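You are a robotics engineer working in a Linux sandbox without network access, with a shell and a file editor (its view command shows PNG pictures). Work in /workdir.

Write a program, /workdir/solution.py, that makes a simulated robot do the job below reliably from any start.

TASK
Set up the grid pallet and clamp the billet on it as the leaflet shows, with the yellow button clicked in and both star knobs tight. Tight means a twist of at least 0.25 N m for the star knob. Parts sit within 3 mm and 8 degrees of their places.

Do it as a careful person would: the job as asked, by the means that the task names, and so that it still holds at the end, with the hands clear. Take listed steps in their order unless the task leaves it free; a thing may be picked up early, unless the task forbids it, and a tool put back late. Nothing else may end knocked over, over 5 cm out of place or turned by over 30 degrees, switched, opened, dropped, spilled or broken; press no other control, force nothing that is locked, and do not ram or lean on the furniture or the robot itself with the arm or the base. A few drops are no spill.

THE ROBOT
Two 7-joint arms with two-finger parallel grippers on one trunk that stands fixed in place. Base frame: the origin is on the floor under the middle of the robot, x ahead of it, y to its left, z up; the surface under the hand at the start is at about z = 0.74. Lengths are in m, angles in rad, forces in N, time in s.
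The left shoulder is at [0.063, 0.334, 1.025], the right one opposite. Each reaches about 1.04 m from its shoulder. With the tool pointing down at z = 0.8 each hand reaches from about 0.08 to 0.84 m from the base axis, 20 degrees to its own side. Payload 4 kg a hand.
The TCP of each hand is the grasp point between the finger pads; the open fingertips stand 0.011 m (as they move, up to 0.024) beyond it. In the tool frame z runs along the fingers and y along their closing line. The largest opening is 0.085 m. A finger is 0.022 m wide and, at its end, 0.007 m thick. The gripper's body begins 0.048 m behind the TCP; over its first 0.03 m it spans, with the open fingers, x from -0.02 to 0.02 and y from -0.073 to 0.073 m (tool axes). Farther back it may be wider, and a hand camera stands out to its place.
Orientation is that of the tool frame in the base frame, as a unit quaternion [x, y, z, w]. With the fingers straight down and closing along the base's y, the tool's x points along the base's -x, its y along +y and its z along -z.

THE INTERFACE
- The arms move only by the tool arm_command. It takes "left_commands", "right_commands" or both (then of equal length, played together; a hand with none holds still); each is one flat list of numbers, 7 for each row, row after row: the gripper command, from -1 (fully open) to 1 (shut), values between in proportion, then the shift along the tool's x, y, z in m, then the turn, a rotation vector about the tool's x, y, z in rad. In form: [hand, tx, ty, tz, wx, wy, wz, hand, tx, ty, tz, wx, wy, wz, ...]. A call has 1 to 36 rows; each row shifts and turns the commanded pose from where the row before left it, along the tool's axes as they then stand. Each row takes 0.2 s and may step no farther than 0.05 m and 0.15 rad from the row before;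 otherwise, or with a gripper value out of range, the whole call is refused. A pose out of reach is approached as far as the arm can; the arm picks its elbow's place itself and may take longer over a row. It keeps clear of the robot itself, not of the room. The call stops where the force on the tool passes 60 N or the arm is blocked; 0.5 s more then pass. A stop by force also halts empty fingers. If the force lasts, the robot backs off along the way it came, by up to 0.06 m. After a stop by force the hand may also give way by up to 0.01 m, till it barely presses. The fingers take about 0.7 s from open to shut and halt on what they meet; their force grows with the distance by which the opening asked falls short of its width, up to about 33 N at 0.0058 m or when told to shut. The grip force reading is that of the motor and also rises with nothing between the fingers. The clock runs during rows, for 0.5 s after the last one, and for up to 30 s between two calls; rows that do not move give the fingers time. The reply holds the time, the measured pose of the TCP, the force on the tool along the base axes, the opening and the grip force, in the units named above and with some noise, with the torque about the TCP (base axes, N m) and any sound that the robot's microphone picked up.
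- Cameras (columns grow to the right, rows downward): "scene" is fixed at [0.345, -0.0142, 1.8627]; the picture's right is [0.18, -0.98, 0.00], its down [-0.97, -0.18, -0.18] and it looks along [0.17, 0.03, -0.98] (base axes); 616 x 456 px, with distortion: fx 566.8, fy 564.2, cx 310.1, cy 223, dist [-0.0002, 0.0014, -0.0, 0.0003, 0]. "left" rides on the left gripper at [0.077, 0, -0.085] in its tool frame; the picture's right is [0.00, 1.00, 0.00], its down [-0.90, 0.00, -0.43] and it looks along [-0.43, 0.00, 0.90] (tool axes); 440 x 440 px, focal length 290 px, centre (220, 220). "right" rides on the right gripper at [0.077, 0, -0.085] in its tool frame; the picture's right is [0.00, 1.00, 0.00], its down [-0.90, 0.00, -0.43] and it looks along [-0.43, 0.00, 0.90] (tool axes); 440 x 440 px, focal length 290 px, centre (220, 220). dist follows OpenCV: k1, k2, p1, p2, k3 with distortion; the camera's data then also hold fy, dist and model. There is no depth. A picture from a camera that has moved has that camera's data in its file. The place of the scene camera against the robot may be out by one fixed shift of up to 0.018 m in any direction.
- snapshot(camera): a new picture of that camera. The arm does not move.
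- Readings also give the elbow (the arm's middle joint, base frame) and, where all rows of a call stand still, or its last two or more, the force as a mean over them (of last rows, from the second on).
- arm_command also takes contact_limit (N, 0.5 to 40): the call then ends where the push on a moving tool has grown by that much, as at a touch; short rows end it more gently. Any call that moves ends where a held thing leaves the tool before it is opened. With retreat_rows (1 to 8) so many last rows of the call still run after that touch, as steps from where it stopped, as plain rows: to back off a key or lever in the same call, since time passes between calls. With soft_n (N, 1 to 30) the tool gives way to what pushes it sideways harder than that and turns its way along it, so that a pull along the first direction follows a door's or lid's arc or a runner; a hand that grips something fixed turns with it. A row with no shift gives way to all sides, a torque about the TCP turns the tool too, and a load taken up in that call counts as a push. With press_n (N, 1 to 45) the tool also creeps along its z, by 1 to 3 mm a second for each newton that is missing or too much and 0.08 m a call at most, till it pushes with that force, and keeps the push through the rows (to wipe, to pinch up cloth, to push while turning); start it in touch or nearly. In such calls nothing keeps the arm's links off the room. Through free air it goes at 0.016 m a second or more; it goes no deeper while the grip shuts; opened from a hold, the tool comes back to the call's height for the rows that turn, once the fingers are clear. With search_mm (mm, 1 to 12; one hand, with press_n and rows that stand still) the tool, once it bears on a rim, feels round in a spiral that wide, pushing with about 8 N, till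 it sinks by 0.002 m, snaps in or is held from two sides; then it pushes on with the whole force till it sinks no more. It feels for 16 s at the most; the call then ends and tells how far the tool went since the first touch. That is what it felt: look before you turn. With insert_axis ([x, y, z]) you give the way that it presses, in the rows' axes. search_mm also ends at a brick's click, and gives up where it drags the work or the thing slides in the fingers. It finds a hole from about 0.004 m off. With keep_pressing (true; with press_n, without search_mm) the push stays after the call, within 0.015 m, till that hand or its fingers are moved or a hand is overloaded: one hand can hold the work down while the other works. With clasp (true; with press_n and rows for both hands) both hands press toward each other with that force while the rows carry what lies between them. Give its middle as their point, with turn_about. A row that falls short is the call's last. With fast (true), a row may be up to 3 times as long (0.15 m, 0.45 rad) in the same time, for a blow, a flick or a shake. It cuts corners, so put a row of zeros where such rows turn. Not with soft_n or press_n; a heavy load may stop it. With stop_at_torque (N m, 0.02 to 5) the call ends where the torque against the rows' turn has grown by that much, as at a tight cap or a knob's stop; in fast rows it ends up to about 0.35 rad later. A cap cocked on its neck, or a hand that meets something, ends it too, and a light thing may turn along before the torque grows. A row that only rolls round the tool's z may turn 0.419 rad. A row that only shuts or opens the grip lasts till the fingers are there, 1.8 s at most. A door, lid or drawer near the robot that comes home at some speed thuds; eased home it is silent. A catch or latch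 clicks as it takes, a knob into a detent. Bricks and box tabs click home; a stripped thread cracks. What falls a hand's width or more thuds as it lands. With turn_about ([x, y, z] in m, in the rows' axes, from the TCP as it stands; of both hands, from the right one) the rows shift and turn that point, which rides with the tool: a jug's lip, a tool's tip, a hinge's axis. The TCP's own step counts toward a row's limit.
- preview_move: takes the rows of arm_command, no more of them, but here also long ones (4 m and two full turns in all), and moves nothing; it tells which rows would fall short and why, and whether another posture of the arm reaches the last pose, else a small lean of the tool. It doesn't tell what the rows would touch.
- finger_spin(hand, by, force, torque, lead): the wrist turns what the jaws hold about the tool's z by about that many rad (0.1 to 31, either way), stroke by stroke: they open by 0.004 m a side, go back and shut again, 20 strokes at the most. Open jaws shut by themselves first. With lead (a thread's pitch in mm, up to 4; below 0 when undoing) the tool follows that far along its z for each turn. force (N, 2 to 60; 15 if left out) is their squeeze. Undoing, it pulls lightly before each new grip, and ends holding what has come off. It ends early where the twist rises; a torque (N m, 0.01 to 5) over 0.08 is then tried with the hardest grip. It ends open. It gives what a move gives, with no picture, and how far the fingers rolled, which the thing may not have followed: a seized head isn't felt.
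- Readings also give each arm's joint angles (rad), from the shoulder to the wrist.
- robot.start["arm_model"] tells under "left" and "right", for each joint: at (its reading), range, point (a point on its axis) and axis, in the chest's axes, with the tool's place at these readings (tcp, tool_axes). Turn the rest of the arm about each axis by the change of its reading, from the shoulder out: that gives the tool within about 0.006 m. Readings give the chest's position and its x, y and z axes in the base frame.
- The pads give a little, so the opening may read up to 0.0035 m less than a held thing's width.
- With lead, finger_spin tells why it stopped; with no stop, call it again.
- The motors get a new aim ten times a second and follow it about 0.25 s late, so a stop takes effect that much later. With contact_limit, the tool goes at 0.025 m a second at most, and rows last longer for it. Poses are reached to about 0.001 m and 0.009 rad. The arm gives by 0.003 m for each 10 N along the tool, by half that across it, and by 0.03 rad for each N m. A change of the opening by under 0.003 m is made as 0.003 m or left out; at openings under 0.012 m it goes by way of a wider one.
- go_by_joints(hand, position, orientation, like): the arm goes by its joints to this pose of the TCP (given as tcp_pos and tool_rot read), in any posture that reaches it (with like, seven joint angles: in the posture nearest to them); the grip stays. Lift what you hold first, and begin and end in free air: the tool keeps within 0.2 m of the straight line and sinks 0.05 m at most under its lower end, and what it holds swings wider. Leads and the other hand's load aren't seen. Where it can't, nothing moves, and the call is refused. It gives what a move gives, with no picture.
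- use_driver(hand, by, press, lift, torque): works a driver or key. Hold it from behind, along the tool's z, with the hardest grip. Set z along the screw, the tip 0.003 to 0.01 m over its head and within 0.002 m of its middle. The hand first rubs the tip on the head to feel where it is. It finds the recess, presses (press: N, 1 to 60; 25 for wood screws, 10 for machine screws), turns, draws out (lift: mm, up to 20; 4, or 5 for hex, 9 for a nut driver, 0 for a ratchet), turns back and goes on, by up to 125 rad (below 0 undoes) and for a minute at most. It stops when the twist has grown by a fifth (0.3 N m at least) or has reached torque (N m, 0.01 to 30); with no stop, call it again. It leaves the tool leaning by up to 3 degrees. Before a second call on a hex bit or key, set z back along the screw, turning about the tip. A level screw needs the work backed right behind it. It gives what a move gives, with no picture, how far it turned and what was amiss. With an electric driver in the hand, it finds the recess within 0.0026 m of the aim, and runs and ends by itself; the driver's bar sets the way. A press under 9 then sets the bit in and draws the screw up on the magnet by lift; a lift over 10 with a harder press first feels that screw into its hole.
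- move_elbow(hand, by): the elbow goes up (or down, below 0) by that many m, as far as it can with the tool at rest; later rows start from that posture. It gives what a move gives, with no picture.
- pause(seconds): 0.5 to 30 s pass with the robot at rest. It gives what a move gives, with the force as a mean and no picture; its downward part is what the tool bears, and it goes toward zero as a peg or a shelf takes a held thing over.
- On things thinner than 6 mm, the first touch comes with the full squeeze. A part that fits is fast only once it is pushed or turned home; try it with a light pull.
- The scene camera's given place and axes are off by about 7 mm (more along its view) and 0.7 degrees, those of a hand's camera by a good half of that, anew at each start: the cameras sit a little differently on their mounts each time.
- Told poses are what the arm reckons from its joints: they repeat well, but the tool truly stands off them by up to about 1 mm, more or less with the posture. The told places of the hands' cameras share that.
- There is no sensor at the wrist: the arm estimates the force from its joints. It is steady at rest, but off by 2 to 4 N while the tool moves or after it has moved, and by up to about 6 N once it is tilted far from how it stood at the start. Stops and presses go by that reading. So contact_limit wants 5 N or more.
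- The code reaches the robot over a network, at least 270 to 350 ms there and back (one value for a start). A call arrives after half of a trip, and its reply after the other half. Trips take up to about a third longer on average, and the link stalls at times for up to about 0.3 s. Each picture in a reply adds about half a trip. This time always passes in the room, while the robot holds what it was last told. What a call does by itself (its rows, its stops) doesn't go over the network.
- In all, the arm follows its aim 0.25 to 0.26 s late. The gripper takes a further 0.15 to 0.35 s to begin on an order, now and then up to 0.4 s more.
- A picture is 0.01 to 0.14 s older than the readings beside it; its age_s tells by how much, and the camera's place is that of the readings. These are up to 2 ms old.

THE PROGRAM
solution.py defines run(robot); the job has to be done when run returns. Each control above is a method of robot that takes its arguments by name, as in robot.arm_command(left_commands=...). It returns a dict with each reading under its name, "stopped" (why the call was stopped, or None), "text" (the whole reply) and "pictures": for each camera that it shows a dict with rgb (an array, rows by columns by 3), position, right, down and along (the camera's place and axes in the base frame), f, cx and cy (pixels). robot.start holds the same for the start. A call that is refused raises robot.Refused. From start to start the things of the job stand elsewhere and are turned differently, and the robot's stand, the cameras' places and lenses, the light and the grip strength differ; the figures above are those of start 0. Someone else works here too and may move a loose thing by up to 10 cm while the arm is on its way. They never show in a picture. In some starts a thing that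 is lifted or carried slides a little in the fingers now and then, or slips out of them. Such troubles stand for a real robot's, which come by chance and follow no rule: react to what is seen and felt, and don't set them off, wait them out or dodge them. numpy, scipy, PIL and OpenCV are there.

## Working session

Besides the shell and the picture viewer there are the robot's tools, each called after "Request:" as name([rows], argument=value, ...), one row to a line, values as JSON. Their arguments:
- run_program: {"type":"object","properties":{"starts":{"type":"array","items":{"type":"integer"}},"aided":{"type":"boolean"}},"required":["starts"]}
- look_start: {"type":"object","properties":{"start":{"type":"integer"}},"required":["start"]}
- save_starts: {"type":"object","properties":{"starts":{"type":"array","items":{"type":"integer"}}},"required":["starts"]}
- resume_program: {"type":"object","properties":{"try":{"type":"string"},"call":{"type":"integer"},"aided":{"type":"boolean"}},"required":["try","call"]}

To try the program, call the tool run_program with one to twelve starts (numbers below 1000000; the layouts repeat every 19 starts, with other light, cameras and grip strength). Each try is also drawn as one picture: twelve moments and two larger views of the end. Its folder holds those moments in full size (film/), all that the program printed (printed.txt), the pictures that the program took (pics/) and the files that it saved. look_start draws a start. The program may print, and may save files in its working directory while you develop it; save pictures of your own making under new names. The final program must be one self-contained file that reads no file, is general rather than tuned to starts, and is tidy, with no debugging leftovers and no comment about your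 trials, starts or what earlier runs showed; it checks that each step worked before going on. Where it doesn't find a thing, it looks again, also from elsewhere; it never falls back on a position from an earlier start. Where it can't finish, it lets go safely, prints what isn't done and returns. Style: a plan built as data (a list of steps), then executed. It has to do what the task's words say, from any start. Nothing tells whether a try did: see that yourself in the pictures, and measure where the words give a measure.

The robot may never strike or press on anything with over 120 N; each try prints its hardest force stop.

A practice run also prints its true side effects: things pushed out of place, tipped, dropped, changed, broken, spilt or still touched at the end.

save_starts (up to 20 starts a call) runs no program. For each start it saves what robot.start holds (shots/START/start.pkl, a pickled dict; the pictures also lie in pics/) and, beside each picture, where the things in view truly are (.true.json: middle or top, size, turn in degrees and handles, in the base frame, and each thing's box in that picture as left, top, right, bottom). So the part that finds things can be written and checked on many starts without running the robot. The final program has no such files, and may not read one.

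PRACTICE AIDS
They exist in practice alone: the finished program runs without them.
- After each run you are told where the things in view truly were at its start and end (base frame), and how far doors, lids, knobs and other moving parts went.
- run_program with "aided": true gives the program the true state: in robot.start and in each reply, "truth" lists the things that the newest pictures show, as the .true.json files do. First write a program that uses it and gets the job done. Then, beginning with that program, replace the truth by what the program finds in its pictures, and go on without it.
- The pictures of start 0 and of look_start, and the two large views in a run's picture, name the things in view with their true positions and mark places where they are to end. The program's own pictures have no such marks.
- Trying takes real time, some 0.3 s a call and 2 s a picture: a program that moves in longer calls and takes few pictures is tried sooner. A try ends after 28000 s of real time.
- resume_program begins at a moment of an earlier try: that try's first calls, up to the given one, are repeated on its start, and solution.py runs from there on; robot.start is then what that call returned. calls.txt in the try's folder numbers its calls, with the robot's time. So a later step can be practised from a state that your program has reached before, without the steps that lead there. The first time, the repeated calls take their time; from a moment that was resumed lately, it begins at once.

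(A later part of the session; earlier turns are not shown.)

```bash
cd /workdir; cat src/c_view3.py
```

```text
# ---------------------------------------------------------------- the parts

PITCH, PEG = 30, 11         # mm: from hole to hole of the pallet, and a peg's length
PALLET_HEIGHT, FOOT_HEIGHT = 25, 3
GRID = {column + str(row + 1): np.array([(index - 3) * PITCH, (row - 2) * PITCH])
        for index, column in enumerate("ABCDEFG") for row in range(5)}
STUDS = ("B3", "F3")
UPRIGHT, FLIPPED, LYING = (0, 0), (0, 180), (0, 90)
# Ways to pinch a part: which of its solids, along which axis, and at what extra cost.
ENDWISE, ACROSS, FLATWISE = ([0], 0, 0.0), ([0], 1, 0.0), ([0], 2, 0.5)
PEG_HANDLES = (ACROSS, ([1], 1, 1.0), ([0, 1], 2, 1.0))


@dataclass(eq=False)
class Kind:
    """A sort of thing. Its frame has z up as it is mounted, and the origin on its seat."""
    name: str
    shape: Shape
    count: int = 1
    symmetry: int = 1                       # how many turns about z look alike; 0 for round things
    spot: tuple = ()                        # its paint, height and half width (mm) as seen from afar
    handles: tuple = (ACROSS,)
    rests: tuple = (UPRIGHT,)               # the turns (degrees about x, y) in which it can lie
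    steady_rests: tuple = (UPRIGHT, LYING)  # those in which it may be put down

    @property
    def spins(self):
        """The turns about z that leave it looking the same."""
        count = self.symmetry or 36
        return np.array([flat(0, 0, 0, 2 * np.pi * index / count) for index in range(count)])

    def like_pose(self, pose, like):
        """Of the poses in which it looks the same as in this one, the one most like another."""
        if self.symmetry == 0:
            return frame(turn_onto(like[:3, 2], pose[:3, 2]) @ like[:3, :3], pose[:3, 3])
        return max(pose @ self.spins, key=lambda other: np.sum(other[:3, :3] * like[:3, :3]))

    def rest_poses(self, x, y, floor, rests=None, steps=None):
        """The ways in which it can lie at a place."""
        steps = steps or 12 * int(np.ceil(self.shape.radius / 0.02).clip(1, 6))
        poses = []
        for rest in rests or self.rests:
            turns = np.arange(steps) * 2 * np.pi / steps
            if sum(rest) % 180 == 0:
                turns = turns[:steps // self.symmetry] if self.symmetry else [0.0]
            tilt = rot(np.radians([*rest, 0]))
            poses += [resting(self.shape, rot(Z * turn) @ tilt, x, y, floor) for turn in turns]
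        return poses


def pegged(radius, height, paint, chamfer, peg_paint=STEEL):
    """A round head on a peg."""
    return Shape([rod(radius, 0, height, paint, (0, chamfer)), rod(4.8, -PEG, 0, peg_paint, (1.5, 0))])


def star(z):
    """The outline of a star knob."""
    angles = np.arange(48) * np.pi / 24
    radii = 17.5 + 1.5 * np.cos(6 * angles)
    return np.c_[radii * np.cos(angles), radii * np.sin(angles), np.full(48, z)]


def rack(half_length, half_width, holes):
    return Shape([block((-half_length, half_length), (-half_width, half_width), (0, 22), METAL, 5)],
                 [hole(5.5, 22, BRIGHT, x, y) for x, y in holes])


JAW_RESTS = [(-78, 0), (-34, 0), (90, 0), (180, 0), UPRIGHT]

PALLET = Kind(
    "pallet",
    Shape([block((-112.2, 112.2), (-82.2, 82.2), (-PALLET_HEIGHT, 0), METAL, 6),
           block((-112, 112), (-85, -82.2), (-PALLET_HEIGHT, 0), RED, 6)]
          + [rod(4, 0, 70, STEEL, (0, 0), *GRID[name]) for name in STUDS],
          [hole(5.1, 0, BRIGHT, *GRID[name]) for name in GRID if name not in STUDS]),
    spot=(BRIGHT, 25, 90))
LEAFLET = Kind(
    "leaflet", Shape([extruded([(0, 4), (1, 4), (162, 283), (161, 283)], 210, STEEL, 8), rod(1, 0, 4, STEEL)]),
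    spot=(BRIGHT, 100, 120))
BIG_RACK = Kind(
    "big rack", rack(70, 46, [(x, y) for x in (-48, 0, 48) for y in (-24, 24)]),
    count=2, symmetry=2, spot=(BRIGHT, 24, 45))
SMALL_RACK = Kind("small rack", rack(50, 30, [(-30, 6), (30, 6)]), spot=(BRIGHT, 24, 45))
BILLET = Kind(
    "billet", Shape([block((-51.4, 51.4), (-29, 29), (0, 23.5), METAL, 4)]),
    symmetry=2, spot=(BRIGHT, 24, 45), handles=(ACROSS, FLATWISE), rests=[UPRIGHT, (90, 0)], steady_rests=[UPRIGHT])
JAW = Kind(
    "side jaw",
    Shape([block((-41.7, 41.7), (-9.6, 19.6), (0.3, 27.7), GREEN), block((-40, 40), (19.6, 23), (14, 27), STEEL)]
          + [rod(4.8, -PEG, 0.3, STEEL, (1.5, 0), x) for x in (-PITCH, PITCH)]),
    spot=(GREEN, 18, 30), handles=(ENDWISE, FLATWISE), rests=JAW_RESTS, steady_rests=JAW_RESTS)
KNOB = Kind(
    "star knob",
    Shape([loft([star(7), star(21.5)], RED, inset=1.5), rod(10, 0, 7, STEEL)], [hole(4.3, 21.5, BRIGHT)]),
    count=2, symmetry=6, spot=(RED, 18, 18), rests=[UPRIGHT, FLIPPED, LYING])
PIN = Kind(
    "stop pin", pegged(7.75, 30, BLUE, 0.8),
    count=3, symmetry=0, spot=(BLUE, 24, 10), handles=PEG_HANDLES, rests=[UPRIGHT, LYING, FLIPPED])
PAD = Kind(
    "rest pad", pegged(9.0, 12, BRASS, 1.0),
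    count=4, symmetry=0, spot=(YELLOW, 15, 10), handles=PEG_HANDLES, rests=[UPRIGHT, LYING, (0, 68), FLIPPED])
BUTTON = Kind(
    "button", pegged(9.8, 14.8, YELLOW, 1.0, YELLOW),
    symmetry=0, spot=(YELLOW, 15, 10), handles=PEG_HANDLES, rests=[UPRIGHT, LYING, (0, 65), FLIPPED])
POST = Kind(
    "heel post", pegged(8.8, 36, BLACK, 0.8),
    count=2, symmetry=0, spot=(BLACK, 15, 16), handles=PEG_HANDLES, rests=[UPRIGHT, LYING, FLIPPED])
STRAP = Kind(
    "strap clamp",
    Shape([extruded([(-42, 0), (34, 0), (34, 6), (21.5, 13.5), (-42, 13.5)], 12, BLACK)],
          [hole(4.9, 13.5, BRIGHT), hole(4.9, 0, BRIGHT, facing=-1)]),
    count=2, spot=(BLACK, 15, 16), handles=(ENDWISE, ACROSS, FLATWISE),
    rests=[UPRIGHT, FLIPPED, (90, 0), (-90, 0)], steady_rests=[UPRIGHT, (90, 0), (-90, 0)])
WASHER = Kind(
    "washer", Shape([rod(10.8, 0, 8.6, METAL)], [hole(4.7, 8.6, BRIGHT), hole(4.7, 0, BRIGHT, facing=-1)]),
    count=2, symmetry=0, spot=(BLACK, 8.6, 4), rests=[UPRIGHT, LYING])

# The room that things on the pallet may take up; the room over and under the leaning leaflet, and its foot.
HEADROOM = Kind("headroom", Shape([block((-125, 125), (-100, 100), (0, 92), BRIGHT, 50)]))
SLOPE = Kind("slope", Shape([extruded([(0, 0), (162, 283), (0, 283)], 210, BRIGHT, 50)]))
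NOOK = Kind("nook", Shape([extruded([(0, 0), (162, 0), (162, 283)], 210, BRIGHT, 50)]))
FOOT = Kind("foot", Shape([block((0, 190), (-210, 210), (0, FOOT_HEIGHT), BRIGHT, 50)]))

FLAT_TOPS = (PALLET, BIG_RACK, SMALL_RACK, BILLET)
# Things are searched for in this order, so that no kind takes the place of a larger look-alike.
KINDS = (PALLET, LEAFLET, BIG_RACK, SMALL_RACK, BILLET, JAW, KNOB, PIN, BUTTON, PAD, STRAP, POST, WASHER)


@dataclass(eq=False)
class Thing:
    """Something that has been found, and where it is thought to be."""
    kind: Kind
    pose: np.ndarray
    support: float = 1.0
    steps: tuple = ()       # those of the plan that are done with it

    @property
    def shape(self):
        return self.kind.shape

    @property
    def centre(self):
        return apply(self.pose, self.shape.centre)

    @property
    def corners(self):
        return apply(self.pose, self.shape.corners)

    @property
    def top(self):
        return apply(self.pose, self.shape.solids[0].corners)[:, 2].max()

    def holds(self, points, margin):
        """Whether any of the points lies in it, or within the margin of it."""
        local = apply(inv(self.pose), points)
        return any(((local @ solid.core[:, :3].T + solid.core[:, 3]).max(-1) < margin).any()
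                   for solid in self.shape.solids)


# ---------------------------------------------------------------- finding things

MAP_STEP = 2 * MM
MAP = np.stack(np.meshgrid(np.arange(0.18, 1.0, MAP_STEP), np.arange(-0.72, 0.62, MAP_STEP), [TABLE_Z],
                           indexing="ij"), -1)[:, :, 0].astype(np.float32)
FOUND, SURE = 0.5, 0.64     # the support of a match that counts, and of one that ends a search
DEBUG = 0  #DEV


def spots(kind, views, known):
    """Places where the views show a spot of the kind's paint and size that no known thing explains."""
    paint, height, size = kind.spot
    see_through = () if kind in (*FLAT_TOPS, LEAFLET, WASHER) else FLAT_TOPS
    total, count = np.zeros((2, *MAP.shape[:2]), np.float32)
    for view in views:
        explained = np.zeros((view.size, view.size), np.uint8)
        for thing in known:
            for solid in thing.shape.solids if thing.kind not in see_through else ():
                view.cover(explained, apply(thing.pose, solid.corners))
        pixels = view.pixels(apply(inv(view.camera) @ flat(0, 0, height * MM), MAP)).astype(np.float32)
        grey = view.sample(GREY, pixels)
        if paint.channel == GREY:
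            value = paint.sign * np.log(grey).clip(-0.8, 0 if see_through else 0.6)
        else:
            value = view.sample(paint.channel, pixels) / (grey + 0.3)
        usable = np.isfinite(value) & (cv2.remap(explained, pixels, None, cv2.INTER_NEAREST) == 0)
        total += np.where(usable, value, 0)
        count += usable
    mean, seen = total / np.maximum(count, 1), (count > 0).astype(np.float32)

    def average(width):
        sigma = width * MM / MAP_STEP
        return cv2.GaussianBlur(mean, (0, 0), sigma) / (cv2.GaussianBlur(seen, (0, 0), sigma) + 0.2)

    strength = average(size / 2) - (average(1.4 * size) if size < 20 else 0)
    peaks = (strength > 0.04) & (strength == cv2.dilate(strength, np.ones((7, 7))))
    return MAP[peaks][np.argsort(-strength[peaks])] + Z * height * MM


def next_spot(kind, views, known, tried, spacing):
    """The strongest spot on the table that lies apart from those tried, or None."""
    for point in spots(kind, views, known):
        offset = point - known[0].centre if known else np.zeros(3)
        if -0.29 < offset[0] < 0.45 and abs(offset[1]) < 0.59:
            if all(norm(point - old) > spacing for old in tried):
                return point
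    return None


def best_views(point, views):
    """The views that show a point, the closest and most central first."""
    def awkwardness(view):
        local = apply(inv(view.camera), point)
        return norm(local) ** 3 / local[2] ** 2
    return sorted((view for view in views if view.shows(point)), key=awkwardness)[:6]


def recognise(kind, point, views, known, radius=None):
    """The thing of this kind that best explains the views near a point, on the table or on something."""
    if kind is not LEAFLET:
        views = best_views(point, views)
    radius = radius or 0.55 * kind.shape.radius + 0.006
    bases = [thing for thing in known if thing.kind in (*FLAT_TOPS, STRAP, WASHER)]
    bases += [Thing(FOOT, thing.pose) for thing in known if thing.kind is LEAFLET]
    under = [base for base in bases if kind not in FLAT_TOPS and base.holds(np.r_[point[:2], base.top - 2 * MM], 0.02)]
    floors = {TABLE_Z} | {round(base.top - sunk * MM, 3) for base in under for sunk in (0, PEG)}
    best = Match(flat(*point), 0.0, -np.inf)
    for floor in sorted(floors, key=lambda floor: abs(floor - TABLE_Z)):
        if views and floor >= TABLE_Z and best.support < SURE:
            poses = [pose for pose in kind.rest_poses(*point[:2], floor) if kind is not LEAFLET or pose[0, 0] > 0.9]
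            match = search(kind.shape, poses, views, radius, known)
            if 0.35 < match.support < FOUND and len(views) > 1:
                leaning = fit(kind.shape, match.pose, views, FREE, others=known)
                match = leaning if leaning.support > match.support + 0.12 else match
            centre = apply(match.pose, kind.shape.solids[0].corners.mean(0))
            if DEBUG: print(kind.name,point,floor,len(views),centre,round(match.pose[2,2],2),round(match.support,2),round(match.evidence))  #DEV
            if match.evidence > best.evidence and not any(other.holds(centre, 0.002) for other in known):
                best = match
    return Thing(kind, best.pose, best.support)


def find_missing(kind, views, known):
    """Adds to the known things those of a kind that are lacking and that the views show."""
    lacking = kind.count - sum(thing.kind is kind for thing in known)
    tried, found = [], []
    while len(tried) < 3 * lacking + 10 and sum(thing.support > SURE for thing in found) < lacking:
        point = next_spot(kind, views, known + found, tried, 0.008)
        if point is None:
            break
        tried.append(point)
        thing = recognise(kind, point, views, known + found)
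        if thing.support > FOUND:
            found.append(thing)
    known += sorted(found, key=lambda thing: -thing.support)[:lacking]
```

```bash
cd /workdir; cat src/c_view.py src/c_view2.py
```

```text
# ---------------------------------------------------------------- pictures

CAMERA = frame(np.array([[0, -0.9026, -0.4305], [1, 0, 0], [0, -0.4305, 0.9026]]), (0.077, 0, -0.085))


class View:
    """A picture of a hand's camera, with the camera's place on the tool and the opening of the fingers."""

    def __init__(self, picture, lens, mount, opening=None):
        axes = np.array([picture["right"], picture["down"], picture["along"]]).T
        self.told = frame(Rotation.from_matrix(axes).as_matrix(), picture["position"])
        self.tool = self.told @ inv(frame(CAMERA[:3, :3], lens))
        self.picture, self.lens, self.mount, self.opening = picture, lens, mount, opening
        self.focal, self.centre = picture["f"], np.array([picture["cx"], picture["cy"]]) - 0.5
        self.size = len(picture["rgb"])

    @cached_property
    def layers(self):
        """Brightness and the depth of each colour, one below the other; what the gripper hides is blank."""
        rgb = cv2.GaussianBlur(self.picture["rgb"].astype(np.float32), (0, 0), 0.6) + 1
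        blank = np.ones(rgb.shape[:2], np.uint8)
        blank[1:-1, 1:-1] = 0
        for corners in () if self.opening is None else gripper(self.opening)[:PIECES_IN_VIEW]:
            self.cover(blank, apply(self.tool, corners))
        seen = rgb[blank == 0]
        r, g, b = np.moveaxis(rgb / np.median(seen / seen.mean(1, keepdims=True), axis=0), 2, 0)
        layers = np.stack([(r + g + b) / 3, b - np.maximum(r, g), g - np.maximum(r, b),
                           r - g - abs(g - b), np.minimum(r, g) - b]).clip(0)
        layers /= np.median(layers[GREY][blank == 0])
        layers[:, blank > 0] = np.nan
        return layers.reshape(-1, rgb.shape[1])

    @property
    def camera(self):
        return self.told @ frame(rot(self.mount[3:]), self.mount[:3])

    def pixels(self, local):
        return local[..., :2] / np.maximum(local[..., 2:], 0.01) * self.focal + self.centre

    def cover(self, mask, corners):
        """Marks what a convex body covers in the picture."""
        outline = cv2.convexHull(self.pixels(apply(inv(self.camera), corners)).astype(np.int32))
        cv2.fillConvexPoly(mask, outline, 1)
        cv2.polylines(mask, [outline], True, 1, 4)

    def sample(self, channel, pixels):
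        pixels = pixels.astype(np.float32).clip(0, self.size - 1)
        rows = pixels[..., 1] + np.float32(self.size) * np.asarray(channel, np.float32)
        return cv2.remap(self.layers, pixels[..., 0], rows, cv2.INTER_LINEAR)

    def shows(self, point):
        return bool(np.isfinite(self.sample(GREY, self.pixels(apply(inv(self.camera), point))[None, None])))


def hidden(points, eye, shape, pose):
    """Which points the shape hides from the eye."""
    points, eye = apply(inv(pose), points), apply(inv(pose), eye)
    result = np.zeros(len(points), bool)
    for solid in shape.solids:
        near = points @ solid.core[:, :3].T + solid.core[:, 3]
        far = solid.core[:, :3] @ eye + solid.core[:, 3]
        crossing = near / (near - far + 1e-12)
        enter = np.where(near > far, crossing, 0).max(1)
        leave = np.where(near > far, 1, crossing).min(1)
        result |= np.maximum(enter, 0) < leave
    return result


def visible_edges(shape, pose, eye, others, most):
    """The samples of a shape's outline and creases that the eye sees, which are creases, and how thinned they are."""
    edges = shape.edges
    rays = apply(inv(pose), eye) - edges[:, POINT]
    front_a, front_b = ((edges[:, face] * rays).sum(1) > 0 for face in (FACE_A, FACE_B))
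    crease = front_a & front_b & ((edges[:, FACE_A] * edges[:, FACE_B]).sum(1) < 0.75)
    index = np.flatnonzero((front_a != front_b) | crease)
    stride = 1 + len(index) // most
    index = index[::stride]
    points = apply(pose, edges[index, POINT])
    clear = ~hidden(points, eye, shape, pose)
    sight = unit(apply(pose, shape.centre) - eye)
    for other in others:
        offset = other.centre - eye
        if norm(offset - sight * (offset @ sight)) < other.shape.radius + 1.3 * shape.radius:
            clear &= ~hidden(points, eye, other.shape, other.pose)
    return edges[index[clear]], crease[index[clear]], stride


class Contour:
    """The edges of a shape that a view should show, in the camera's axes and as pixels."""

    def __init__(self, view, shape, pose, others=(), most=2000):
        self.view = view
        edges, crease, stride = visible_edges(shape, pose, view.camera[:3, 3], others, most)
        relative = inv(view.camera) @ pose
        self.points = apply(relative, edges[:, POINT])
        across = np.cross(unit(self.points), edges[:, TANGENT] @ relative[:3, :3].T)
        outward = (edges[:, FACE_A] + edges[:, FACE_B]) @ relative[:3, :3].T
        self.across = unit(across) * np.sign((across * outward).sum(1, keepdims=True))
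        self.pixels, self.normals = view.pixels(self.points), unit(self.across[:, :2])
        scale = view.focal / np.maximum(self.points[:, 2], 0.01)
        self.gain = scale / norm(self.across[:, :2], axis=1).clip(0.1)      # pixels for each m across an edge

        upper = np.maximum(edges[:, FACE_A] @ pose[2, :3], edges[:, FACE_B] @ pose[2, :3]) > 0.8
        bend = 1 - (edges[:, FACE_A] * edges[:, FACE_B]).sum(1)
        salience = np.where(upper, 1, edges[:, SIDES]) * np.where(crease & (edges[:, SIDES] == 1), 0.4 * bend, 1)
        self.weights = stride * edges[:, LENGTH] * norm(across, axis=1) * scale * salience
        self.exactness = edges[:, EXACTNESS]
        self.channels = np.where(crease, GREY, edges[:, CHANNEL])[:, None]
        self.signs = np.where(crease, 0, edges[:, SIGN])[:, None]

    def __len__(self):
        return len(self.points)

    def sample(self, pixels):
        return self.view.sample(GREY, pixels) + 0.3, self.view.sample(self.channels, pixels)

    def contrast(self, grey_in, paint_in, grey_out, paint_out):
        """The step in brightness or in depth of colour, counted in the sense that the paint asks for."""
        steps = np.where(self.channels == GREY, 2 * (grey_in - grey_out) / (grey_in + grey_out),
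                         paint_in / grey_in - paint_out / grey_out)
        return np.where(self.signs == 0, abs(steps), (steps * self.signs).clip(0))

    def find_edges(self, reach):
        """For each sample the distance to the likeliest edge in pixels, and the trust in it."""
        offsets = np.arange(-np.ceil(reach) - 2, np.ceil(reach) + 2.1, 0.5)
        grey, paint = self.sample(self.pixels[:, None] + self.normals[:, None] * offsets[:, None])
        wide = self.contrast(grey[:, :-8], paint[:, :-8], grey[:, 8:], paint[:, 8:])
        narrow = self.contrast(grey[:, 2:-6], paint[:, 2:-6], grey[:, 6:-2], paint[:, 6:-2])
        contrast = np.nan_to_num(np.where(self.channels == GREY, narrow, 0.7 * wide))
        slope = np.hypot(grey[:, 1:-5] - grey[:, 5:-1], (paint[:, 1:-5] - paint[:, 5:-1]) * (self.channels != GREY))
        before, here, after = slope[:, :-2], slope[:, 1:-1], slope[:, 2:]
        offsets = offsets[4:-4]
        peak = (here >= before) & (here > after)
        best = (peak * np.sqrt(contrast) * np.exp(-0.7 * (offsets / reach) ** 2)).argmax(1)
        at_best = np.arange(len(best)), best
        before, here, after, peak, contrast = (values[at_best] for values in (before, here, after, peak, contrast))
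        distance = offsets[best] + np.where(peak, 0.25 * (after - before) / (2 * here - before - after).clip(1e-6), 0)
        self.weights = self.weights * np.isfinite(wide[:, len(offsets) // 2])
        return distance, peak * contrast ** 2 / (contrast ** 2 + 0.07 ** 2)


# ---------------------------------------------------------------- fitting shapes to pictures

# How far a thing is likely to be shifted and turned from where it is thought to be.
SLIDE = np.diag([0.01, 0.01, 0.001, 0.002, 0.002, 0.3])
FREE = np.diag([0.01, 0.01, 0.005, 0.15, 0.15, 0.3])
AT_REST = np.diag([0.01, 0.01, 0.002, 0.015, 0.015, 0.3])
ON_TABLE = np.diag([0.005, 0.005, 0.002, 0.005, 0.005, 0.1])
IN_HAND = np.diag([0.0012, 0.0008, 0.0008, 0.01, 0.04, 0.01])
BEARINGS = np.array([[np.cos(angle), np.sin(angle)] for angle in np.arange(6) * np.pi / 6])
MOUNT_SPREAD = np.array([0.004, 0.004, 0.008, 0.01, 0.01, 0.01])
FINGER_WEIGHT = 20


@dataclass
class Match:
    pose: np.ndarray
    support: float          # the share of the expected edges that the pictures show, the worst bearing counting half
    evidence: float         # their length, less a part of that of all expected edges


def measure_edges(contour, reach):
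    """For each sample the distance to its edge, the trust in that edge, and its weight in a fit."""
    distance, trust = contour.find_edges(reach)
    spread = 1.8 + 30 * (0.25 * MM * contour.gain) ** 2
    return distance, trust, contour.weights * contour.exactness * trust / spread / (1 + (2.5 * distance / reach) ** 2)


def fit(shape, pose, views, freedom=SLIDE, reaches=(4, 3, 2, 1.5), others=(), mount=None, fingers=None):
    """Moves a shape onto its edges in the views.

    The rows of freedom are the likely shifts and turns about its centre. A camera's mount is fitted along,
    and is then also held by a view of the fingers.
    """
    centre, start = apply(pose, shape.centre), pose
    count = len(freedom)
    state = np.r_[np.zeros(count), [] if mount is None else mount / MOUNT_SPREAD]
    for reach in reaches:
        normal, gradient = np.eye(len(state)), -state
        found, total = np.zeros(len(BEARINGS)), np.full(len(BEARINGS), 8.0)
        contours = [Contour(view, shape, pose, others) for view in views]
        for contour in contours + ([Contour(fingers, FINGER_PADS, fingers.tool)] if fingers else []):
            if not contour:
                continue
            distance, trust, weights = measure_edges(contour, reach)
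            camera = contour.view.camera
            across = contour.across @ camera[:3, :3].T
            slopes = np.c_[across, np.cross(apply(camera, contour.points) - centre, across)] @ freedom.T
            if contour.view is fingers:
                slopes, weights = 0 * slopes, FINGER_WEIGHT * weights
            if mount is not None:
                slopes = np.c_[slopes, -np.c_[contour.across, np.cross(contour.points, contour.across)] * MOUNT_SPREAD]
            slopes *= contour.gain[:, None]
            normal += slopes.T @ (slopes * weights[:, None])
            gradient = gradient + slopes.T @ (weights * distance)
            slack = (0.7 + 0.4 * MM * contour.gain) / contour.exactness ** 0.3
            shares = contour.weights[:, None] * (unit(across[:, :2]) @ BEARINGS.T) ** 2
            found += (trust * np.exp(-0.5 * (distance / slack) ** 2)) @ shares
            total += shares.sum(0)
        state = state + np.linalg.solve(normal, gradient)
        move = state[:count] @ freedom
        pose = frame(rot(move[3:]), centre + move[:3]) @ shifted(start, -centre)
        if mount is not None:
            mount[:] = state[count:] * MOUNT_SPREAD
    support = (found.sum() / total.sum() + (found / total).min()) / 2
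    return Match(pose, support, (support - 0.45) * total.mean())


def view_of_fingers(views):
    """The mean of views with the fingers wide open: they stay sharp in it, and all else fades."""
    last = views[-1]
    rgb = np.mean([view.picture["rgb"] for view in views if view.opening > FULL_OPENING - MM], axis=0)
    return View({**last.picture, "rgb": rgb}, last.lens, last.mount)


def fit_mount(views):
    """Fits how a camera sits on its gripper to where its views show the fingers."""
    fingers, tries = view_of_fingers(views), []
    for shift in product((-0.005, 0, 0.005), (-0.005, 0, 0.005), (-0.008, 0, 0.008)):
        fingers.mount = np.r_[shift, 0, 0, 0]
        match = fit(FINGER_PADS, fingers.tool, [], SLIDE, (10, 7, 5, 3, 2, 1.5), mount=fingers.mount, fingers=fingers)
        tries.append((match.support, fingers.mount))
    views[-1].mount[:] = max(tries, key=lambda entry: entry[0])[1]


def resting(shape, rotation, x, y, floor):
    """The pose of a shape with its centre over (x, y) and its lowest point on a floor."""
    centre = rotation @ shape.centre
    return frame(rotation, (x - centre[0], y - centre[1], floor - (shape.corners @ rotation[2]).min()))


def search(shape, poses, views, radius, others=()):
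    """Tries each pose at all places within a radius and fits the best of them."""
    step = np.clip(shape.radius / 20, 2 * MM, 8 * MM)
    ticks = np.arange(-(radius // step), radius // step + 1) * step
    shifts = np.array([(x, y, 0) for x in ticks for y in ticks if np.hypot(x, y) <= radius])
    ranked = []
    for pose in poses:
        found, total = np.zeros(len(shifts)), np.full(len(shifts), 15.0)
        for view in views[:3] if shape.radius < 0.1 else views:
            contour = Contour(view, shape, pose, others, most=90)
            if not contour:
                continue
            places = view.pixels(contour.points[:, None] + shifts @ view.camera[:3, :3])
            width = (contour.normals * (0.8 * step * view.focal / contour.points[:, 2:].clip(0.05)).clip(1.5))[:, None]
            strength = contour.contrast(*contour.sample(places - width), *contour.sample(places + width))
            found += contour.weights @ np.nan_to_num(strength / (strength + 0.15))
            total += contour.weights @ (np.isfinite(strength) + 0.03)
        best = np.argmax(found / total)
        ranked.append((found[best] / total[best], shifted(pose, shifts[best])))
    ranked.sort(key=lambda entry: -entry[0])
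    reaches = np.array([4, 3, 2, 1.5]) * (step / (2 * MM)) ** np.array([0.7, 0.5, 0.3, 0])
    return max((fit(shape, pose, views, SLIDE, reaches, others) for _, pose in ranked[:8]),
               key=lambda match: match.evidence)
```

```bash
cd /workdir; sed -n 1,330p src/f_job.py
```

```text
# ---------------------------------------------------------------- the plan

@dataclass(eq=False)
class Step:
    action: str                 # the method of Job that does it
    kind: Kind
    place: str
    seat: np.ndarray = None     # the part's final pose on the pallet
    way: tuple = ((0, 0, PEG + 2.5),)       # its last stretch, as offsets from the seat (mm)
    proud: float = 0.0          # how far above its seat it may stay for now (mm)
    drop: float = 0.0           # how far it may slide down by itself where the fingers lack room (mm)

    def __str__(self):
        return f"{self.action} the {self.kind.name} on {self.place}"


def on_grid(action, kind, name, height=0.0, yaw=0.0, **options):
    return Step(action, kind, name, flat(*GRID[name] * MM, height * MM, yaw), **options)


PLAN = [
    *(on_grid("mount", PAD, name, drop=4) for name in ("C3", "E3", "C2", "E2")),
    *(on_grid("mount", PIN, name) for name in ("B2", "C4", "E4")),
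    *(on_grid("mount", POST, name) for name in ("A3", "G3")),
    on_grid("mount", BUTTON, "G5", proud=4, drop=4),
    on_grid("click", BUTTON, "G5"),
    Step("inspect", PALLET, "the table"),
    Step("mount", BILLET, "the pads", flat(-0.3 * MM, -7 * MM, 12 * MM),
         ((1.3, -3.5, 61), (2.3, -3.5, 1.5), (0, -0.5, 1.5))),
    Step("mount", JAW, "C1 and E1", flat(0, -60 * MM, 0), ((0, -3, 26), (0, -3, PEG + 2.5), (0, 0, PEG + 2.5))),
    Step("inspect", BILLET, "the pads"),
    *(on_grid("mount", STRAP, name, 35.5, yaw, way=((0, 0, 37),)) for name, yaw in zip(STUDS, (0, np.pi))),
    *(on_grid("mount", WASHER, name, 50, way=((0, 0, 22.5),), drop=8) for name in STUDS),
    *(on_grid("mount", KNOB, name, 59.5, way=((0, 0, 13),), proud=6) for name in STUDS),
    *(on_grid("tighten", KNOB, name, 59.5) for name in STUDS),
]
ATTEMPTS = 16                   # for each step; each hop counts as one
TORQUE, TIGHT = 0.45, 0.33      # N m: what the knobs are turned with, and what they must hold


# ---------------------------------------------------------------- keeping track of the table

SURVEY = {"right": (-0.08, -0.3, -0.52), "left": (0.42, 0.22, 0.02)}


class Bench:
    """The two arms, and what their cameras have found on the table."""

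    def __init__(self, robot):
        self.robot = robot
        self.arms = {hand: Arm(robot, hand) for hand in HANDS}
        self.arm = self.arms["right"]       # the one at work
        self.things = []        # the pallet comes first
        self.lost = []          # kinds of which a thing has gone, and where it was last
        self.shunned = []       # poses of the tool that have failed

    @property
    def pallet(self):
        return self.things[0]

    def besides(self, thing):
        return [other for other in self.things if other is not thing]

    def lacking(self, kind):
        return kind.count - sum(thing.kind is kind for thing in self.things)

    def lose(self, thing):
        """Forgets where a thing is, so that it gets looked for."""
        self.things.remove(thing)
        self.lost.append((thing.kind, thing.centre))

    def relief(self, wary=False):
        """What the arm at work has to keep clear of; if wary, also all that may have got onto the pallet."""
        unknown = [Thing(HEADROOM, self.pallet.pose)] if wary and self.things else []
        return Relief(self.besides(self.arm.load) + unknown, TABLE_Z + (0.05 if wary else 0.03))

    def relief_around(self, thing):
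        """What is in the way of picking a thing up; the table counts as no higher than that thing allows."""
        feet = [Thing(FOOT, other.pose) for other in self.things if other.kind is LEAFLET]
        on_foot = any(foot.holds(np.r_[thing.centre[:2], foot.centre[2]], 0) for foot in feet)
        return Relief(self.besides(thing), min(TABLE_Z, thing.corners[:, 2].min() - on_foot * FOOT_HEIGHT * MM))

    def park(self):
        if not is_near(self.arm.aim, PARK[self.arm.hand], 0.03, 0.2):
            self.arm.travel(PARK[self.arm.hand], self.relief(wary=True))

    def take_arm(self, hand):
        """Puts that hand to work, once the other one is out of its way."""
        if hand != self.arm.hand:
            self.park()
        self.arm = self.arms[hand]
        return self.arm

    def look_at(self, point, yaw, tilt, distance, relief):
        """A view of a point from the free and easy pose that is most like the one asked for."""
        arm = self.arm
        options = np.array(list(product(np.arange(-12, 12) * np.pi / 12, np.arange(-2, 5) * 0.2, (0, 0.05, 0.12))))
        tools = np.array([aimed(point, yaw + turn, tilt + lean, distance + back) for turn, lean, back in options])
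        costs = strain(posture(arm.hand, tools)) + abs(options) @ [1, 2, 6] + shyness(tools, self.shunned)
        points, leaflet, around = arm.points, relief.leaflet, point + 0.012 * np.array([X, -X, Y, -Y])
        for index in np.argsort(costs)[:np.isfinite(costs).sum()]:
            screened = leaflet and hidden(around, (tools[index] @ CAMERA)[:3, 3], leaflet.shape, leaflet.pose).sum() > 1
            if not screened and relief.gaps(tools[[index]], points)[0, -1] > CLEARANCE:
                arm.travel(tools[index], relief)
                return arm.look()
        raise Mishap(f"the {arm.hand} hand can't look at {point.round(2)}")

    def look_round(self, point, distance, hand=None):
        """Views of a point from three sides."""
        arm = self.take_arm(hand or HANDS[int(point[1] < 0)])
        arm.opening = FULL_OPENING
        ahead = np.arctan2(*(point - SHOULDER[arm.hand])[1::-1])
        views, relief = [], self.relief(wary=True)
        for turn, tilt in ((1.4, 0.2), (0, 0.6), (-1.4, 0.2)):
            with suppress(Mishap):
                views.append(self.look_at(point, ahead + turn, tilt, distance, relief))
        return views

    def survey(self, yaw=0.0, height=1.16, rows=((0.5, 0.3), (0.7, 0.42))):
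        """Views of the whole table."""
        views, relief = [], self.relief(wary=True)
        for hand, ys in SURVEY.items():
            arm = self.take_arm(hand)
            arm.opening = FULL_OPENING
            for (x, tilt), order in zip(rows, (1, -1, 1)):
                for y in ys[::order]:
                    with suppress(Mishap):
                        arm.travel(aimed(np.array([x, y, height]), yaw, tilt, 0), relief)
                    views.append(arm.look())
        return views

    def find_pallet(self, views):
        """Finds the pallet anew; what is mounted on it goes along."""
        found = []
        find_missing(PALLET, views, found)
        if found and self.things:
            self.move_pallet(found[0].pose)
        self.things = self.things or found
        return bool(found)

    def move_pallet(self, pose):
        move = pose @ inv(self.pallet.pose)
        for thing in self.things:
            if thing.steps or thing is self.pallet:
                thing.pose = move @ thing.pose

    def take_stock(self):
        """Calibrates both cameras on the fingers and the pallet, and finds everything."""
        views = self.survey()
        for arm in self.arms.values():
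            fit_mount([view for view in views if view.mount is arm.mount])
        if not self.find_pallet(views):
            views += self.survey(0.4, 1.1, ((0.42, 0.2), (0.62, 0.2)))
            if not self.find_pallet(views):
                raise Mishap("the pallet isn't to be seen")
        find_missing(LEAFLET, views, self.things)
        views += self.look_round(self.pallet.centre, 0.27)
        for arm in sorted(self.arms.values(), key=lambda arm: arm.mount is views[-1].mount):
            own = [view for view in views if view.mount is arm.mount]
            log("fingers", arm.hand, arm.mount * 1000)  #DEV
            self.pallet.pose = fit(PALLET.shape, self.pallet.pose, own, ON_TABLE, (6, 4, 3, 2, 1.5),
                                   mount=arm.mount, fingers=view_of_fingers(own)).pose
            log("calibrated", arm.hand, arm.mount * 1000, self.pallet.pose[:3, 3] * 1000)  #DEV
        del self.things[1:]
        for kind in KINDS:
            find_missing(kind, views, self.things)
        log_things(self.things)  #DEV
        for kind in KINDS:
            self.look_closer(kind, views)

    def look_closer(self, kind, views, most=3):
        """Goes to the spots that may be a lacking thing of this kind."""
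        visited = []
        while self.lacking(kind) and len(visited) < most:
            point = next_spot(kind, views, self.things, visited, 0.05)
            if point is None:
                break
            visited.append(point)
            close = self.look_round(point, 0.16 + 1.5 * kind.shape.radius)
            find_missing(kind, close, self.things)
            log("closer", kind.name, point, "lacking", self.lacking(kind), [v.index for v in close])  #DEV

    def search_for(self, kind, point=None):
        """Looks for a lacking thing where it was last, then all over the table, then from other sides."""
        lacking = self.lacking(kind)
        rounds = [self.survey, partial(self.survey, 0.5, 1.05, ((0.38, 0.2), (0.55, 0.2), (0.72, 0.3)))]
        if point is not None:
            rounds.insert(0, partial(self.look_round, np.r_[point[:2], TABLE_Z], 0.3))
        for look in rounds if lacking else ():
            views = look()
            find_missing(kind, views, self.things)
            if self.lacking(kind) == lacking:
                self.look_closer(kind, views)
            log("search", kind.name, point, "lacking", self.lacking(kind), [v.index for v in views])  #DEV
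            if self.lacking(kind) < lacking:
                log_things(self.things[-1:])  #DEV
                return True
        return False

    def refit_pallet(self, views):
        """Fits the pallet to the view that shows it best, and brings the other views in line with that one."""
        if not views:
            raise Mishap("the pallet can't be looked at")
        matches = [fit(PALLET.shape, self.pallet.pose, [view], ON_TABLE, (10, 7, 5, 3, 2, 1.5), self.things[1:])
                   for view in views]
        best = max(matches, key=lambda match: match.evidence)
        log_fit("pallet", PALLET, self.pallet.pose, best, [views[[m is best for m in matches].index(True)]])  #DEV
        if best.support < FOUND:
            self.lost.append((PALLET, self.pallet.centre))
            raise Mishap("the pallet isn't where it was")
        self.move_pallet(best.pose)
        for view, match in zip(views, matches):
            if match.support > FOUND:
                view.told = best.pose @ inv(match.pose) @ view.told

    def refit_load(self, view):
        """Measures where the held part sits in the fingers; it may have slid down."""
        arm = self.arm
        thing, pose, others = arm.load, view.tool @ arm.held, self.besides(arm.load)
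        freedom = IN_HAND @ np.kron(np.eye(2), view.tool[:3, :3].T)
        match = fit(thing.shape, pose, [view], freedom, (5, 4, 3, 2, 1.5), others)
        if match.support < 0.55 or not is_near(match.pose, pose, 1.8 * MM, 0.06):
            log_fit("held first", thing.kind, pose, match, [view], view.tool)  #DEV
            freedom = np.r_[freedom, [[0, 0, 0.005, 0, 0, 0]], 4 * freedom[4:5]]
            slid = [fit(thing.shape, raised(pose, -slide), [view], freedom, (6, 4, 3, 2, 1.5), others)
                    for slide in (0.001, 0.004, 0.007, 0.01)]
            match = max(match, *slid, key=lambda other: other.support)
        log_fit("held", thing.kind, pose, match, [view], view.tool)  #DEV
        if match.support > 0.4:
            thing.pose, arm.held = match.pose, inv(view.tool) @ match.pose


# ---------------------------------------------------------------- doing the steps

class Job(Bench):
    """Works through the plan."""

    @property
    def pending(self):
        return [step for step in PLAN if not any(step in thing.steps for thing in self.things)]

    def resting_pose(self, step, like):
        """The pose of a part that has just been put in the step's seat."""
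        return step.kind.like_pose(self.pallet.pose @ raised(step.seat, step.proud * MM), like)

    def sits(self, step, pose, tolerance):
        """Whether a part in this pose is where the step wants it."""
        error = inv(self.pallet.pose @ step.seat) @ pose
        turn = wrap(yaw_of(error) * step.kind.symmetry) / step.kind.symmetry if step.kind.symmetry in (1, 2) else 0
        height = error[2, 3] - np.clip(error[2, 3], -1.5 * MM, step.proud * MM)
        return norm([*error[:2, 3], height]) < tolerance and error[2, 2] > np.cos(0.1) and abs(turn) < 0.11

    def part_at(self, step):
        """The part that is in the step's seat, or on its way down into it."""
        step = next(other for other in PLAN if other.kind is step.kind and other.place == step.place)
        seated = (thing for thing in self.things if thing.kind is step.kind and self.sits(step, thing.pose, 2 * MM))
        return next(seated, None)

    def loose(self, kind):
        """The parts of a kind to choose from; one that lies astray on the pallet comes first."""
        loose = [thing for thing in self.things if thing.kind is kind and not thing.steps]
        strays = [thing for thing in loose if self.pallet.holds(np.r_[thing.centre[:2], TABLE_Z + 0.01], 0)]
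        return strays[:1] or loose

    def plan(self, step):
        """The loose part that is easiest to bring to the step's place and its first hop, or None."""
        kind, plans = step.kind, []
        goal = Station(kind, self.pallet.pose @ raised(step.seat, step.proud * MM * (kind is KNOB)), self.shunned,
                       drop=step.drop * MM)
        reliefs = {thing: self.relief_around(thing) for thing in self.loose(kind)}
        stops = []
        for most_roll, good_enough in ((0.16, 2 * HOP_COST + 1), (0.16, np.inf), (0.7, np.inf)):
            sources = {thing: Station(kind, thing.pose, self.shunned, np.inf, 0, most_roll) for thing in reliefs}
            for thing in sorted(sources, key=lambda thing: (sources[thing].picking + goal.putting).min()):
                hop = first_hop(sources[thing], goal, stops, reliefs[thing])
                plans += [(thing, hop)] if hop else []
                if hop and hop.cost < HOP_COST + 1.2:
                    break
            if any(hop.cost < good_enough for _, hop in plans):
                return min(plans, key=lambda plan: plan[1].cost)
            stops = stops or stops_for(kind, self.pallet, Relief(self.things), self.shunned)
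        return None

    def sight(self, thing, views):
        """Measures a thing anew in close views."""
        others = self.besides(thing)
        matches = [fit(thing.shape, thing.pose, views, AT_REST, others=others)]
        for radius in (0.008, 0.02):
            seen = recognise(thing.kind, thing.centre, views, others, radius)
            matches.append(fit(thing.shape, seen.pose, views, AT_REST, others=others))
            match = max(matches, key=lambda match: match.evidence)
            if match.support > 0.55:
                break
        log_fit("sight", thing.kind, thing.pose, match, views)  #DEV
        if match.support < 0.42:
            self.lose(thing)
            raise Mishap(f"the {thing.kind.name} isn't where it was")
        thing.pose = match.pose

    def reach_round(self, thing, tool, play):
        """Brings the open fingers down round a part; where they have little play, they feel to either side."""
        arm = self.arm
        way = arm.way_down(tool, self.relief())
        depth = thing.corners[:, 2].max() - apply(tool, arm.points)[:, 2].min() + 3 * MM
        over = raised(tool, depth) if len(way) == 2 else tool @ flat(0, 0, -0.025)
        for aside in (0, 1.1, -1.1, 2.2, -2.2) if play < 2 * MM else (0,):
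            shift = flat(0, aside * MM, 0)
            if not arm.feel(way[:-1] * (aside == 0) + [over @ shift]):
                arm.home_in(over @ shift, min(0.8 * MM, play / 2))
                arm.feel([tool @ shift])
            if arm.pose[2, 3] < tool[2, 3] + 2.5 * MM:
                return
            if arm.pose[2, 3] > over[2, 3] + 3 * MM:
                break
        raise Mishap(f"the fingers met something beside the {thing.kind.name}", tool)

    def pick_up(self, thing, hop):
        """Looks at a part from close by, grips it as the hop says, and lifts it clear."""
        arm, relief, planned = self.arm, self.relief(), hop.source @ hop.grip
        yaw, tilt, _ = tool_angles(planned[:3, :3])
        arm.opening = opening_for(hop.width)
        views = [self.look_at(thing.centre, yaw, 0.05 if tilt > 0.25 else 0.45, 0.17 + thing.shape.radius, relief)]
        arm.travel(arm.clear_above(planned, relief), relief)
        views.append(arm.look())
        self.sight(thing, views)
        thing.pose = thing.kind.like_pose(thing.pose, hop.source)
        tool = thing.pose @ hop.grip
        if not is_near(tool, planned, 0.006, 0.2):
```

```bash
cd /workdir; sed -n 330,626p src/f_job.py
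```

```text
        if not is_near(tool, planned, 0.006, 0.2):
            raise Mishap(f"the {thing.kind.name} lies otherwise than it seemed")
        self.reach_round(thing, tool, (arm.opening - hop.width) / 2)
        arm.set_opening(0)
        if abs(arm.width - hop.width + MM) > 4 * MM:
            arm.set_opening(opening_for(hop.width))
            self.lose(thing)
            raise Mishap(f"the grip on the {thing.kind.name} failed", tool)
        held = inv(arm.pose) @ thing.pose
        off_centre = apply(held, thing.shape.centre) - apply(inv(hop.grip), thing.shape.centre)
        arm.load, arm.held = thing, shifted(held, -Y * off_centre[1])
        if arm.rise(self.relief()):
            self.let_go()
            raise Mishap(f"the {thing.kind.name} doesn't come free", tool)

    def let_go(self):
        """Opens the fingers a little and draws them up."""
        arm = self.arm
        arm.load = None
        arm.set_opening(opening_for(arm.width + MM))
        arm.follow(arm.way_up(self.relief()), 0.015)

    def lower(self, pose, drop=0.0):
        """Sets the load down on the table, or wherever it comes to bear."""
        arm, relief = self.arm, self.relief()
        arm.travel(arm.clear_above(raised(pose, drop) @ inv(arm.held), relief), relief)
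        self.refit_load(arm.look())
        arm.feel(arm.way_down(raised(pose, drop or -2 * MM) @ inv(arm.held), relief), force=6)

    def insert(self, hop, step):
        """Brings the load along the step's way into its seat."""
        arm, relief = self.arm, self.relief()
        seat = at_height(inv(self.pallet.pose) @ hop.target, step.seat[2, 3])
        start, depth = np.add(step.way[0], [0, 0, 4]), max(step.proud, hop.drop / MM)

        def tool_at(*offset):
            return self.pallet.pose @ shifted(seat, np.multiply(offset, MM)) @ inv(arm.held)

        def measure():
            view = arm.look()
            self.refit_load(view)
            self.refit_pallet([view])

        def is_in():
            log("seated at", (arm.pose - tool_at(0, 0, 0))[:3, 3] * 1000)  #DEV
            return arm.pose[2, 3] < tool_at(0, 0, depth + 2.7)[2, 3]

        arm.travel(arm.clear_above(tool_at(*start), relief), relief)
        measure()
        if arm.feel([at_height(tool_at(*start), arm.aim[2, 3]), tool_at(*start)]):
            raise Mishap(f"the {step.kind.name} met something on its way down", arm.pose)
        for _ in range(3):
            measure()
            for offset in step.way:
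                arm.feel([tool_at(*offset)], force=8)
            if len(step.way) == 1:
                arm.home_in(tool_at(*step.way[0]))
            bottom = tool_at(*step.way[-1][:2], hop.drop / MM or depth - 1.5)
            arm.feel([bottom], 0.002, 6)
            if not is_in():
                arm.feel_to(bottom[2, 3], 0.0015, 12)
            if not is_in():
                arm.feel_round()
            if is_in() or arm.feel_to(tool_at(*start)[2, 3], force=12):
                return
            arm.follow([tool_at(*start)], 0.01)
        raise Mishap(f"the {step.kind.name} doesn't go in", arm.pose)

    def recover(self, hop, step):
        """Frees the hand after a mishap: a load that it still holds goes back where it came from."""
        arm, thing = self.arm, self.arm.load
        over_seat = thing and hop.last and norm((thing.pose - hop.target)[:2, 3]) < 0.015
        with suppress(Mishap):
            if thing and arm.width > 4 * MM:
                if not arm.rise(self.relief()):
                    self.lower(hop.source)
                self.let_go()
        if arm.load and arm.width > 4 * MM:
            with suppress(Mishap):
                arm.feel_to(TABLE_Z)
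            self.let_go()
        elif arm.load and over_seat:
            thing.pose = self.resting_pose(step, hop.target)
        elif arm.load:
            self.lose(thing)
        arm.load = None
        arm.rise(self.relief(wary=True), 20)

    def hop(self, step, thing, hop):
        """Moves a part one hop nearer to the step's place."""
        log_hop(step, thing, hop)  #DEV
        self.take_arm(hop.hand).snapped = False
        try:
            self.pick_up(thing, hop)
            if hop.last:
                self.insert(hop, step)
                thing.pose = self.resting_pose(step, thing.pose)
            else:
                self.lower(hop.target, hop.drop)
                thing.pose = hop.target
            self.let_go()
        except Mishap as mishap:
            self.note(step, mishap)
            self.recover(hop, step)

    def match_seat(self, thing, step, views, freedom):
        """The best fit of a part to the views, starting from the poses that it may have in its seat."""
        seat = thing.kind.like_pose(self.pallet.pose @ step.seat, thing.pose)
        turns = np.arange(4) * np.pi / 12 if thing.kind is KNOB else [0]
        heights = {0, step.proud * MM, max(0, round((thing.pose - seat)[2, 3], 3))}
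        poses = [seat @ flat(0, 0, height, turn) for height, turn in product(heights, turns)]
        match = max((fit(thing.shape, pose, views, freedom, (8, 6, 4, 3, 2, 1.5), self.besides(thing))
                     for pose in poses), key=lambda match: match.evidence)
        log_fit("placed e%.0f" % match.evidence, thing.kind, seat, match, views)  #DEV
        return match

    def confirm(self, thing, step):
        """Looks whether a part sits as the step wants it, and again from other sides in case of doubt."""
        views = [self.arm.look()]
        for doubt, tolerance in ((False, 2 * MM), (True, 3 * MM)):
            if doubt or not views[0].shows(thing.centre):
                views += self.look_round(thing.centre, 0.18, self.arm.hand)
            self.refit_pallet(views)
            match = self.match_seat(thing, step, views, SLIDE)
            if doubt:
                leaning = self.match_seat(thing, step, views, FREE)
                match = leaning if leaning.support > match.support + 0.06 else match
            if match.support > 0.45 and self.sits(step, match.pose, tolerance):
                seat = self.pallet.pose @ step.seat
                height = np.clip((match.pose - seat)[2, 3], 0, step.proud * MM)
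                thing.pose = frame(match.pose[:3, :3], raised(seat, height)[:3, 3])
                thing.steps += (step,)
                return
        thing.steps = ()
        if match.support > 0.45:
            thing.pose = match.pose
        else:
            self.sight(thing, views)
        raise Mishap(f"the {thing.kind.name} doesn't sit right")

    def hover(self, thing, point, opening, tilts):
        """Brings the handiest arm over a point of a part; gives the pose that has the fingertips there."""
        turns = [tool_rotation(yaw, tilt) for yaw, tilt in product(np.arange(24) * np.pi / 12, tilts)]
        tools = np.array([frame(turn, point - turn @ [-0.009 * (turn[2, 0] > 0.1), 0, fingertip(opening)])
                          for turn in turns])
        costs = np.array([strain(posture(hand, tools)) + 0.2 * norm(tools - arm.aim, axis=(1, 2))
                          for hand, arm in self.arms.items()])
        costs += 3 * tools[:, 2, 0] + shyness(tools, self.shunned)
        costs += Relief(self.besides(thing)).crowding(tools, opening)
        if not np.isfinite(costs).any():
            raise Mishap(f"the fingers can't get at the {thing.kind.name}")
        hand_index, index = np.unravel_index(costs.argmin(), costs.shape)
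        arm, relief, on_thing = self.take_arm(HANDS[hand_index]), self.relief(), inv(thing.pose) @ tools[index]
        arm.opening = opening_for(opening + 0.008)
        arm.travel(arm.clear_above(tools[index], relief), relief)
        if thing.steps:
            self.refit_pallet([arm.look()])
        tool = thing.pose @ on_thing
        arm.home_in(arm.way_down(tool, relief)[0])
        return tool

    def make_room(self, thing):
        """Pushes a part that the fingers can't get round to where there is more room."""
        relief, body = Relief(self.besides(thing), 0), apply(thing.pose, thing.shape.solids[0].edges[:, POINT])
        middle = body.mean(0)

        def room(way):
            gaps = relief.gaps([flat(*way * length) for length in (0.01, 0.02, 0.03)], body)
            return (gaps > -2 * MM).sum() - norm(middle + 0.03 * way - 0.5 * X)

        ways = [rot(Z * turn * np.pi / 8) @ X for turn in range(16)]
        ways = [way for way in ways if not relief.overhangs(middle + 0.03 * way, 0)]
        for way in sorted(ways, key=room, reverse=True):
            in_line = body[abs((body - middle) @ np.cross(way, Z)) < 0.014]
            behind = middle + way * (((in_line - middle) @ way).min() - 0.017)
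            with suppress(Mishap):
                tool = self.hover(thing, behind, 0, (0, 0.25, 0.5, 0.75))
                self.arm.set_opening(0)
                if not self.arm.feel(self.arm.way_down(tool, self.relief())):
                    self.arm.feel([shifted(tool, 0.04 * way)], force=6)
                self.arm.rise(self.relief(), 20)
                break
        self.lose(thing)

    def mount(self, step):
        """Brings a part a hop nearer to the step's seat, and confirms it once it is there."""
        if not self.part_at(step):
            if not self.loose(step.kind) and not self.search_for(step.kind):
                raise Mishap(f"no {step.kind.name} is to be seen")
            plan, first = self.plan(step), self.loose(step.kind)[0]
            if not plan:
                self.sight(first, self.look_round(first.centre, 0.2))
                plan = self.plan(step)
            if plan:
                self.hop(step, *plan)
            else:
                self.make_room(first)
        if thing := self.part_at(step):
            self.confirm(thing, step)

    def click(self, step):
        """Pushes the button home with the tips of the shut fingers."""
        thing = self.part_at(step)
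        tool = self.hover(thing, apply(thing.pose, Z * 0.015), 0, (0, 0.25, 0.5, 0.75))
        self.arm.set_opening(0)
        self.arm.feel([raised(tool, -0.004)], force=6)
        for force in (20, 36):
            self.arm.feel_to(tool[2, 3] - 0.04, 0.0015, force)
            log("click", (self.arm.pose - tool)[:3, 3] * 1000, [arm.snapped for arm in self.arms.values()])  #DEV
            if any(arm.snapped for arm in self.arms.values()):
                break
        self.arm.follow([raised(tool, 0.025)], 0.015)
        self.arm.set_opening(0.04)
        self.confirm(thing, step)

    def tighten(self, step):
        """Turns the knob down till it hardly yields any more to a firm twist."""
        thing = self.part_at(step)
        tool = self.hover(thing, apply(thing.pose, Z * 0.005), 0.035, (0,))
        try:
            if self.arm.feel([tool]):
                raise Mishap("the fingers met something beside the knob", tool)
            self.arm.home_in(tool)
            spins = (self.arm.spin(TORQUE) for _ in range(8))
            if not any(rolled < 1.2 and twist > TIGHT for rolled, twist in spins):
                raise Mishap("the knob doesn't get tight")
        finally:
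            self.arm.set_opening(0.055)
            self.arm.rise(self.relief(), 20)
        self.confirm(thing, step)

    def check_seats(self):
        """Looks at the pallet from three sides: the steps of a part that has left its seat are undone."""
        views = self.look_round(self.pallet.centre, 0.25, self.arm.hand)
        self.refit_pallet(views)
        for thing in [thing for thing in self.things[1:] if thing.steps]:
            match = self.match_seat(thing, thing.steps[-1], views, SLIDE)
            if match.evidence < -15 or match.support > 0.6 and not self.sits(thing.steps[-1], match.pose, 3.5 * MM):
                print(f"a {thing.kind.name} has left its seat")
                self.lose(thing)

    def inspect(self, step):
        """Makes sure that all is still in its seat before more parts cover it."""
        self.check_seats()
        if not self.lost:
            self.pallet.steps += (step,)

    def note(self, step, mishap):
        print(f"{step}: {mishap}")
        log_mishap(mishap)  #DEV
        if mishap.tool is not None:
            self.shunned.append(mishap.tool)

    def find_lost(self):
        """Looks for the things that have gone from where they were."""
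        while self.lost:
            kind, point = self.lost.pop()
            if kind is PALLET:
                self.find_pallet(self.survey())
            else:
                self.search_for(kind, point)

    def work(self):
        """Does the steps in their order, each as often as it takes, within reason."""
        attempts = Counter()
        if not dev_begin(self):  #DEV
            self.take_stock()
        while self.pending and attempts[self.pending[0]] < ATTEMPTS:
            step = self.pending[0]
            attempts[step] += 1
            if dev_step(self, step, attempts[step]): break  #DEV
            try:
                self.find_lost()
                getattr(self, step.action)(step)
            except Mishap as mishap:
                self.note(step, mishap)
        self.check_seats()

    def withdraw(self):
        """Parks the arm at work with its fingers open; the other one is parked already."""
        with suppress(Mishap):
            self.arm.rise(self.relief(wary=True), 20)
            self.arm.opening = FULL_OPENING
            self.park()


def run(robot):
    robot = dev_robot(robot)  #DEV
    job = Job(robot)
    try:
        job.work()
    except Mishap as mishap:
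        print(mishap)
    job.withdraw()
    for step in job.pending:
        print("not done:", step)
    dev_end(job)  #DEV
```

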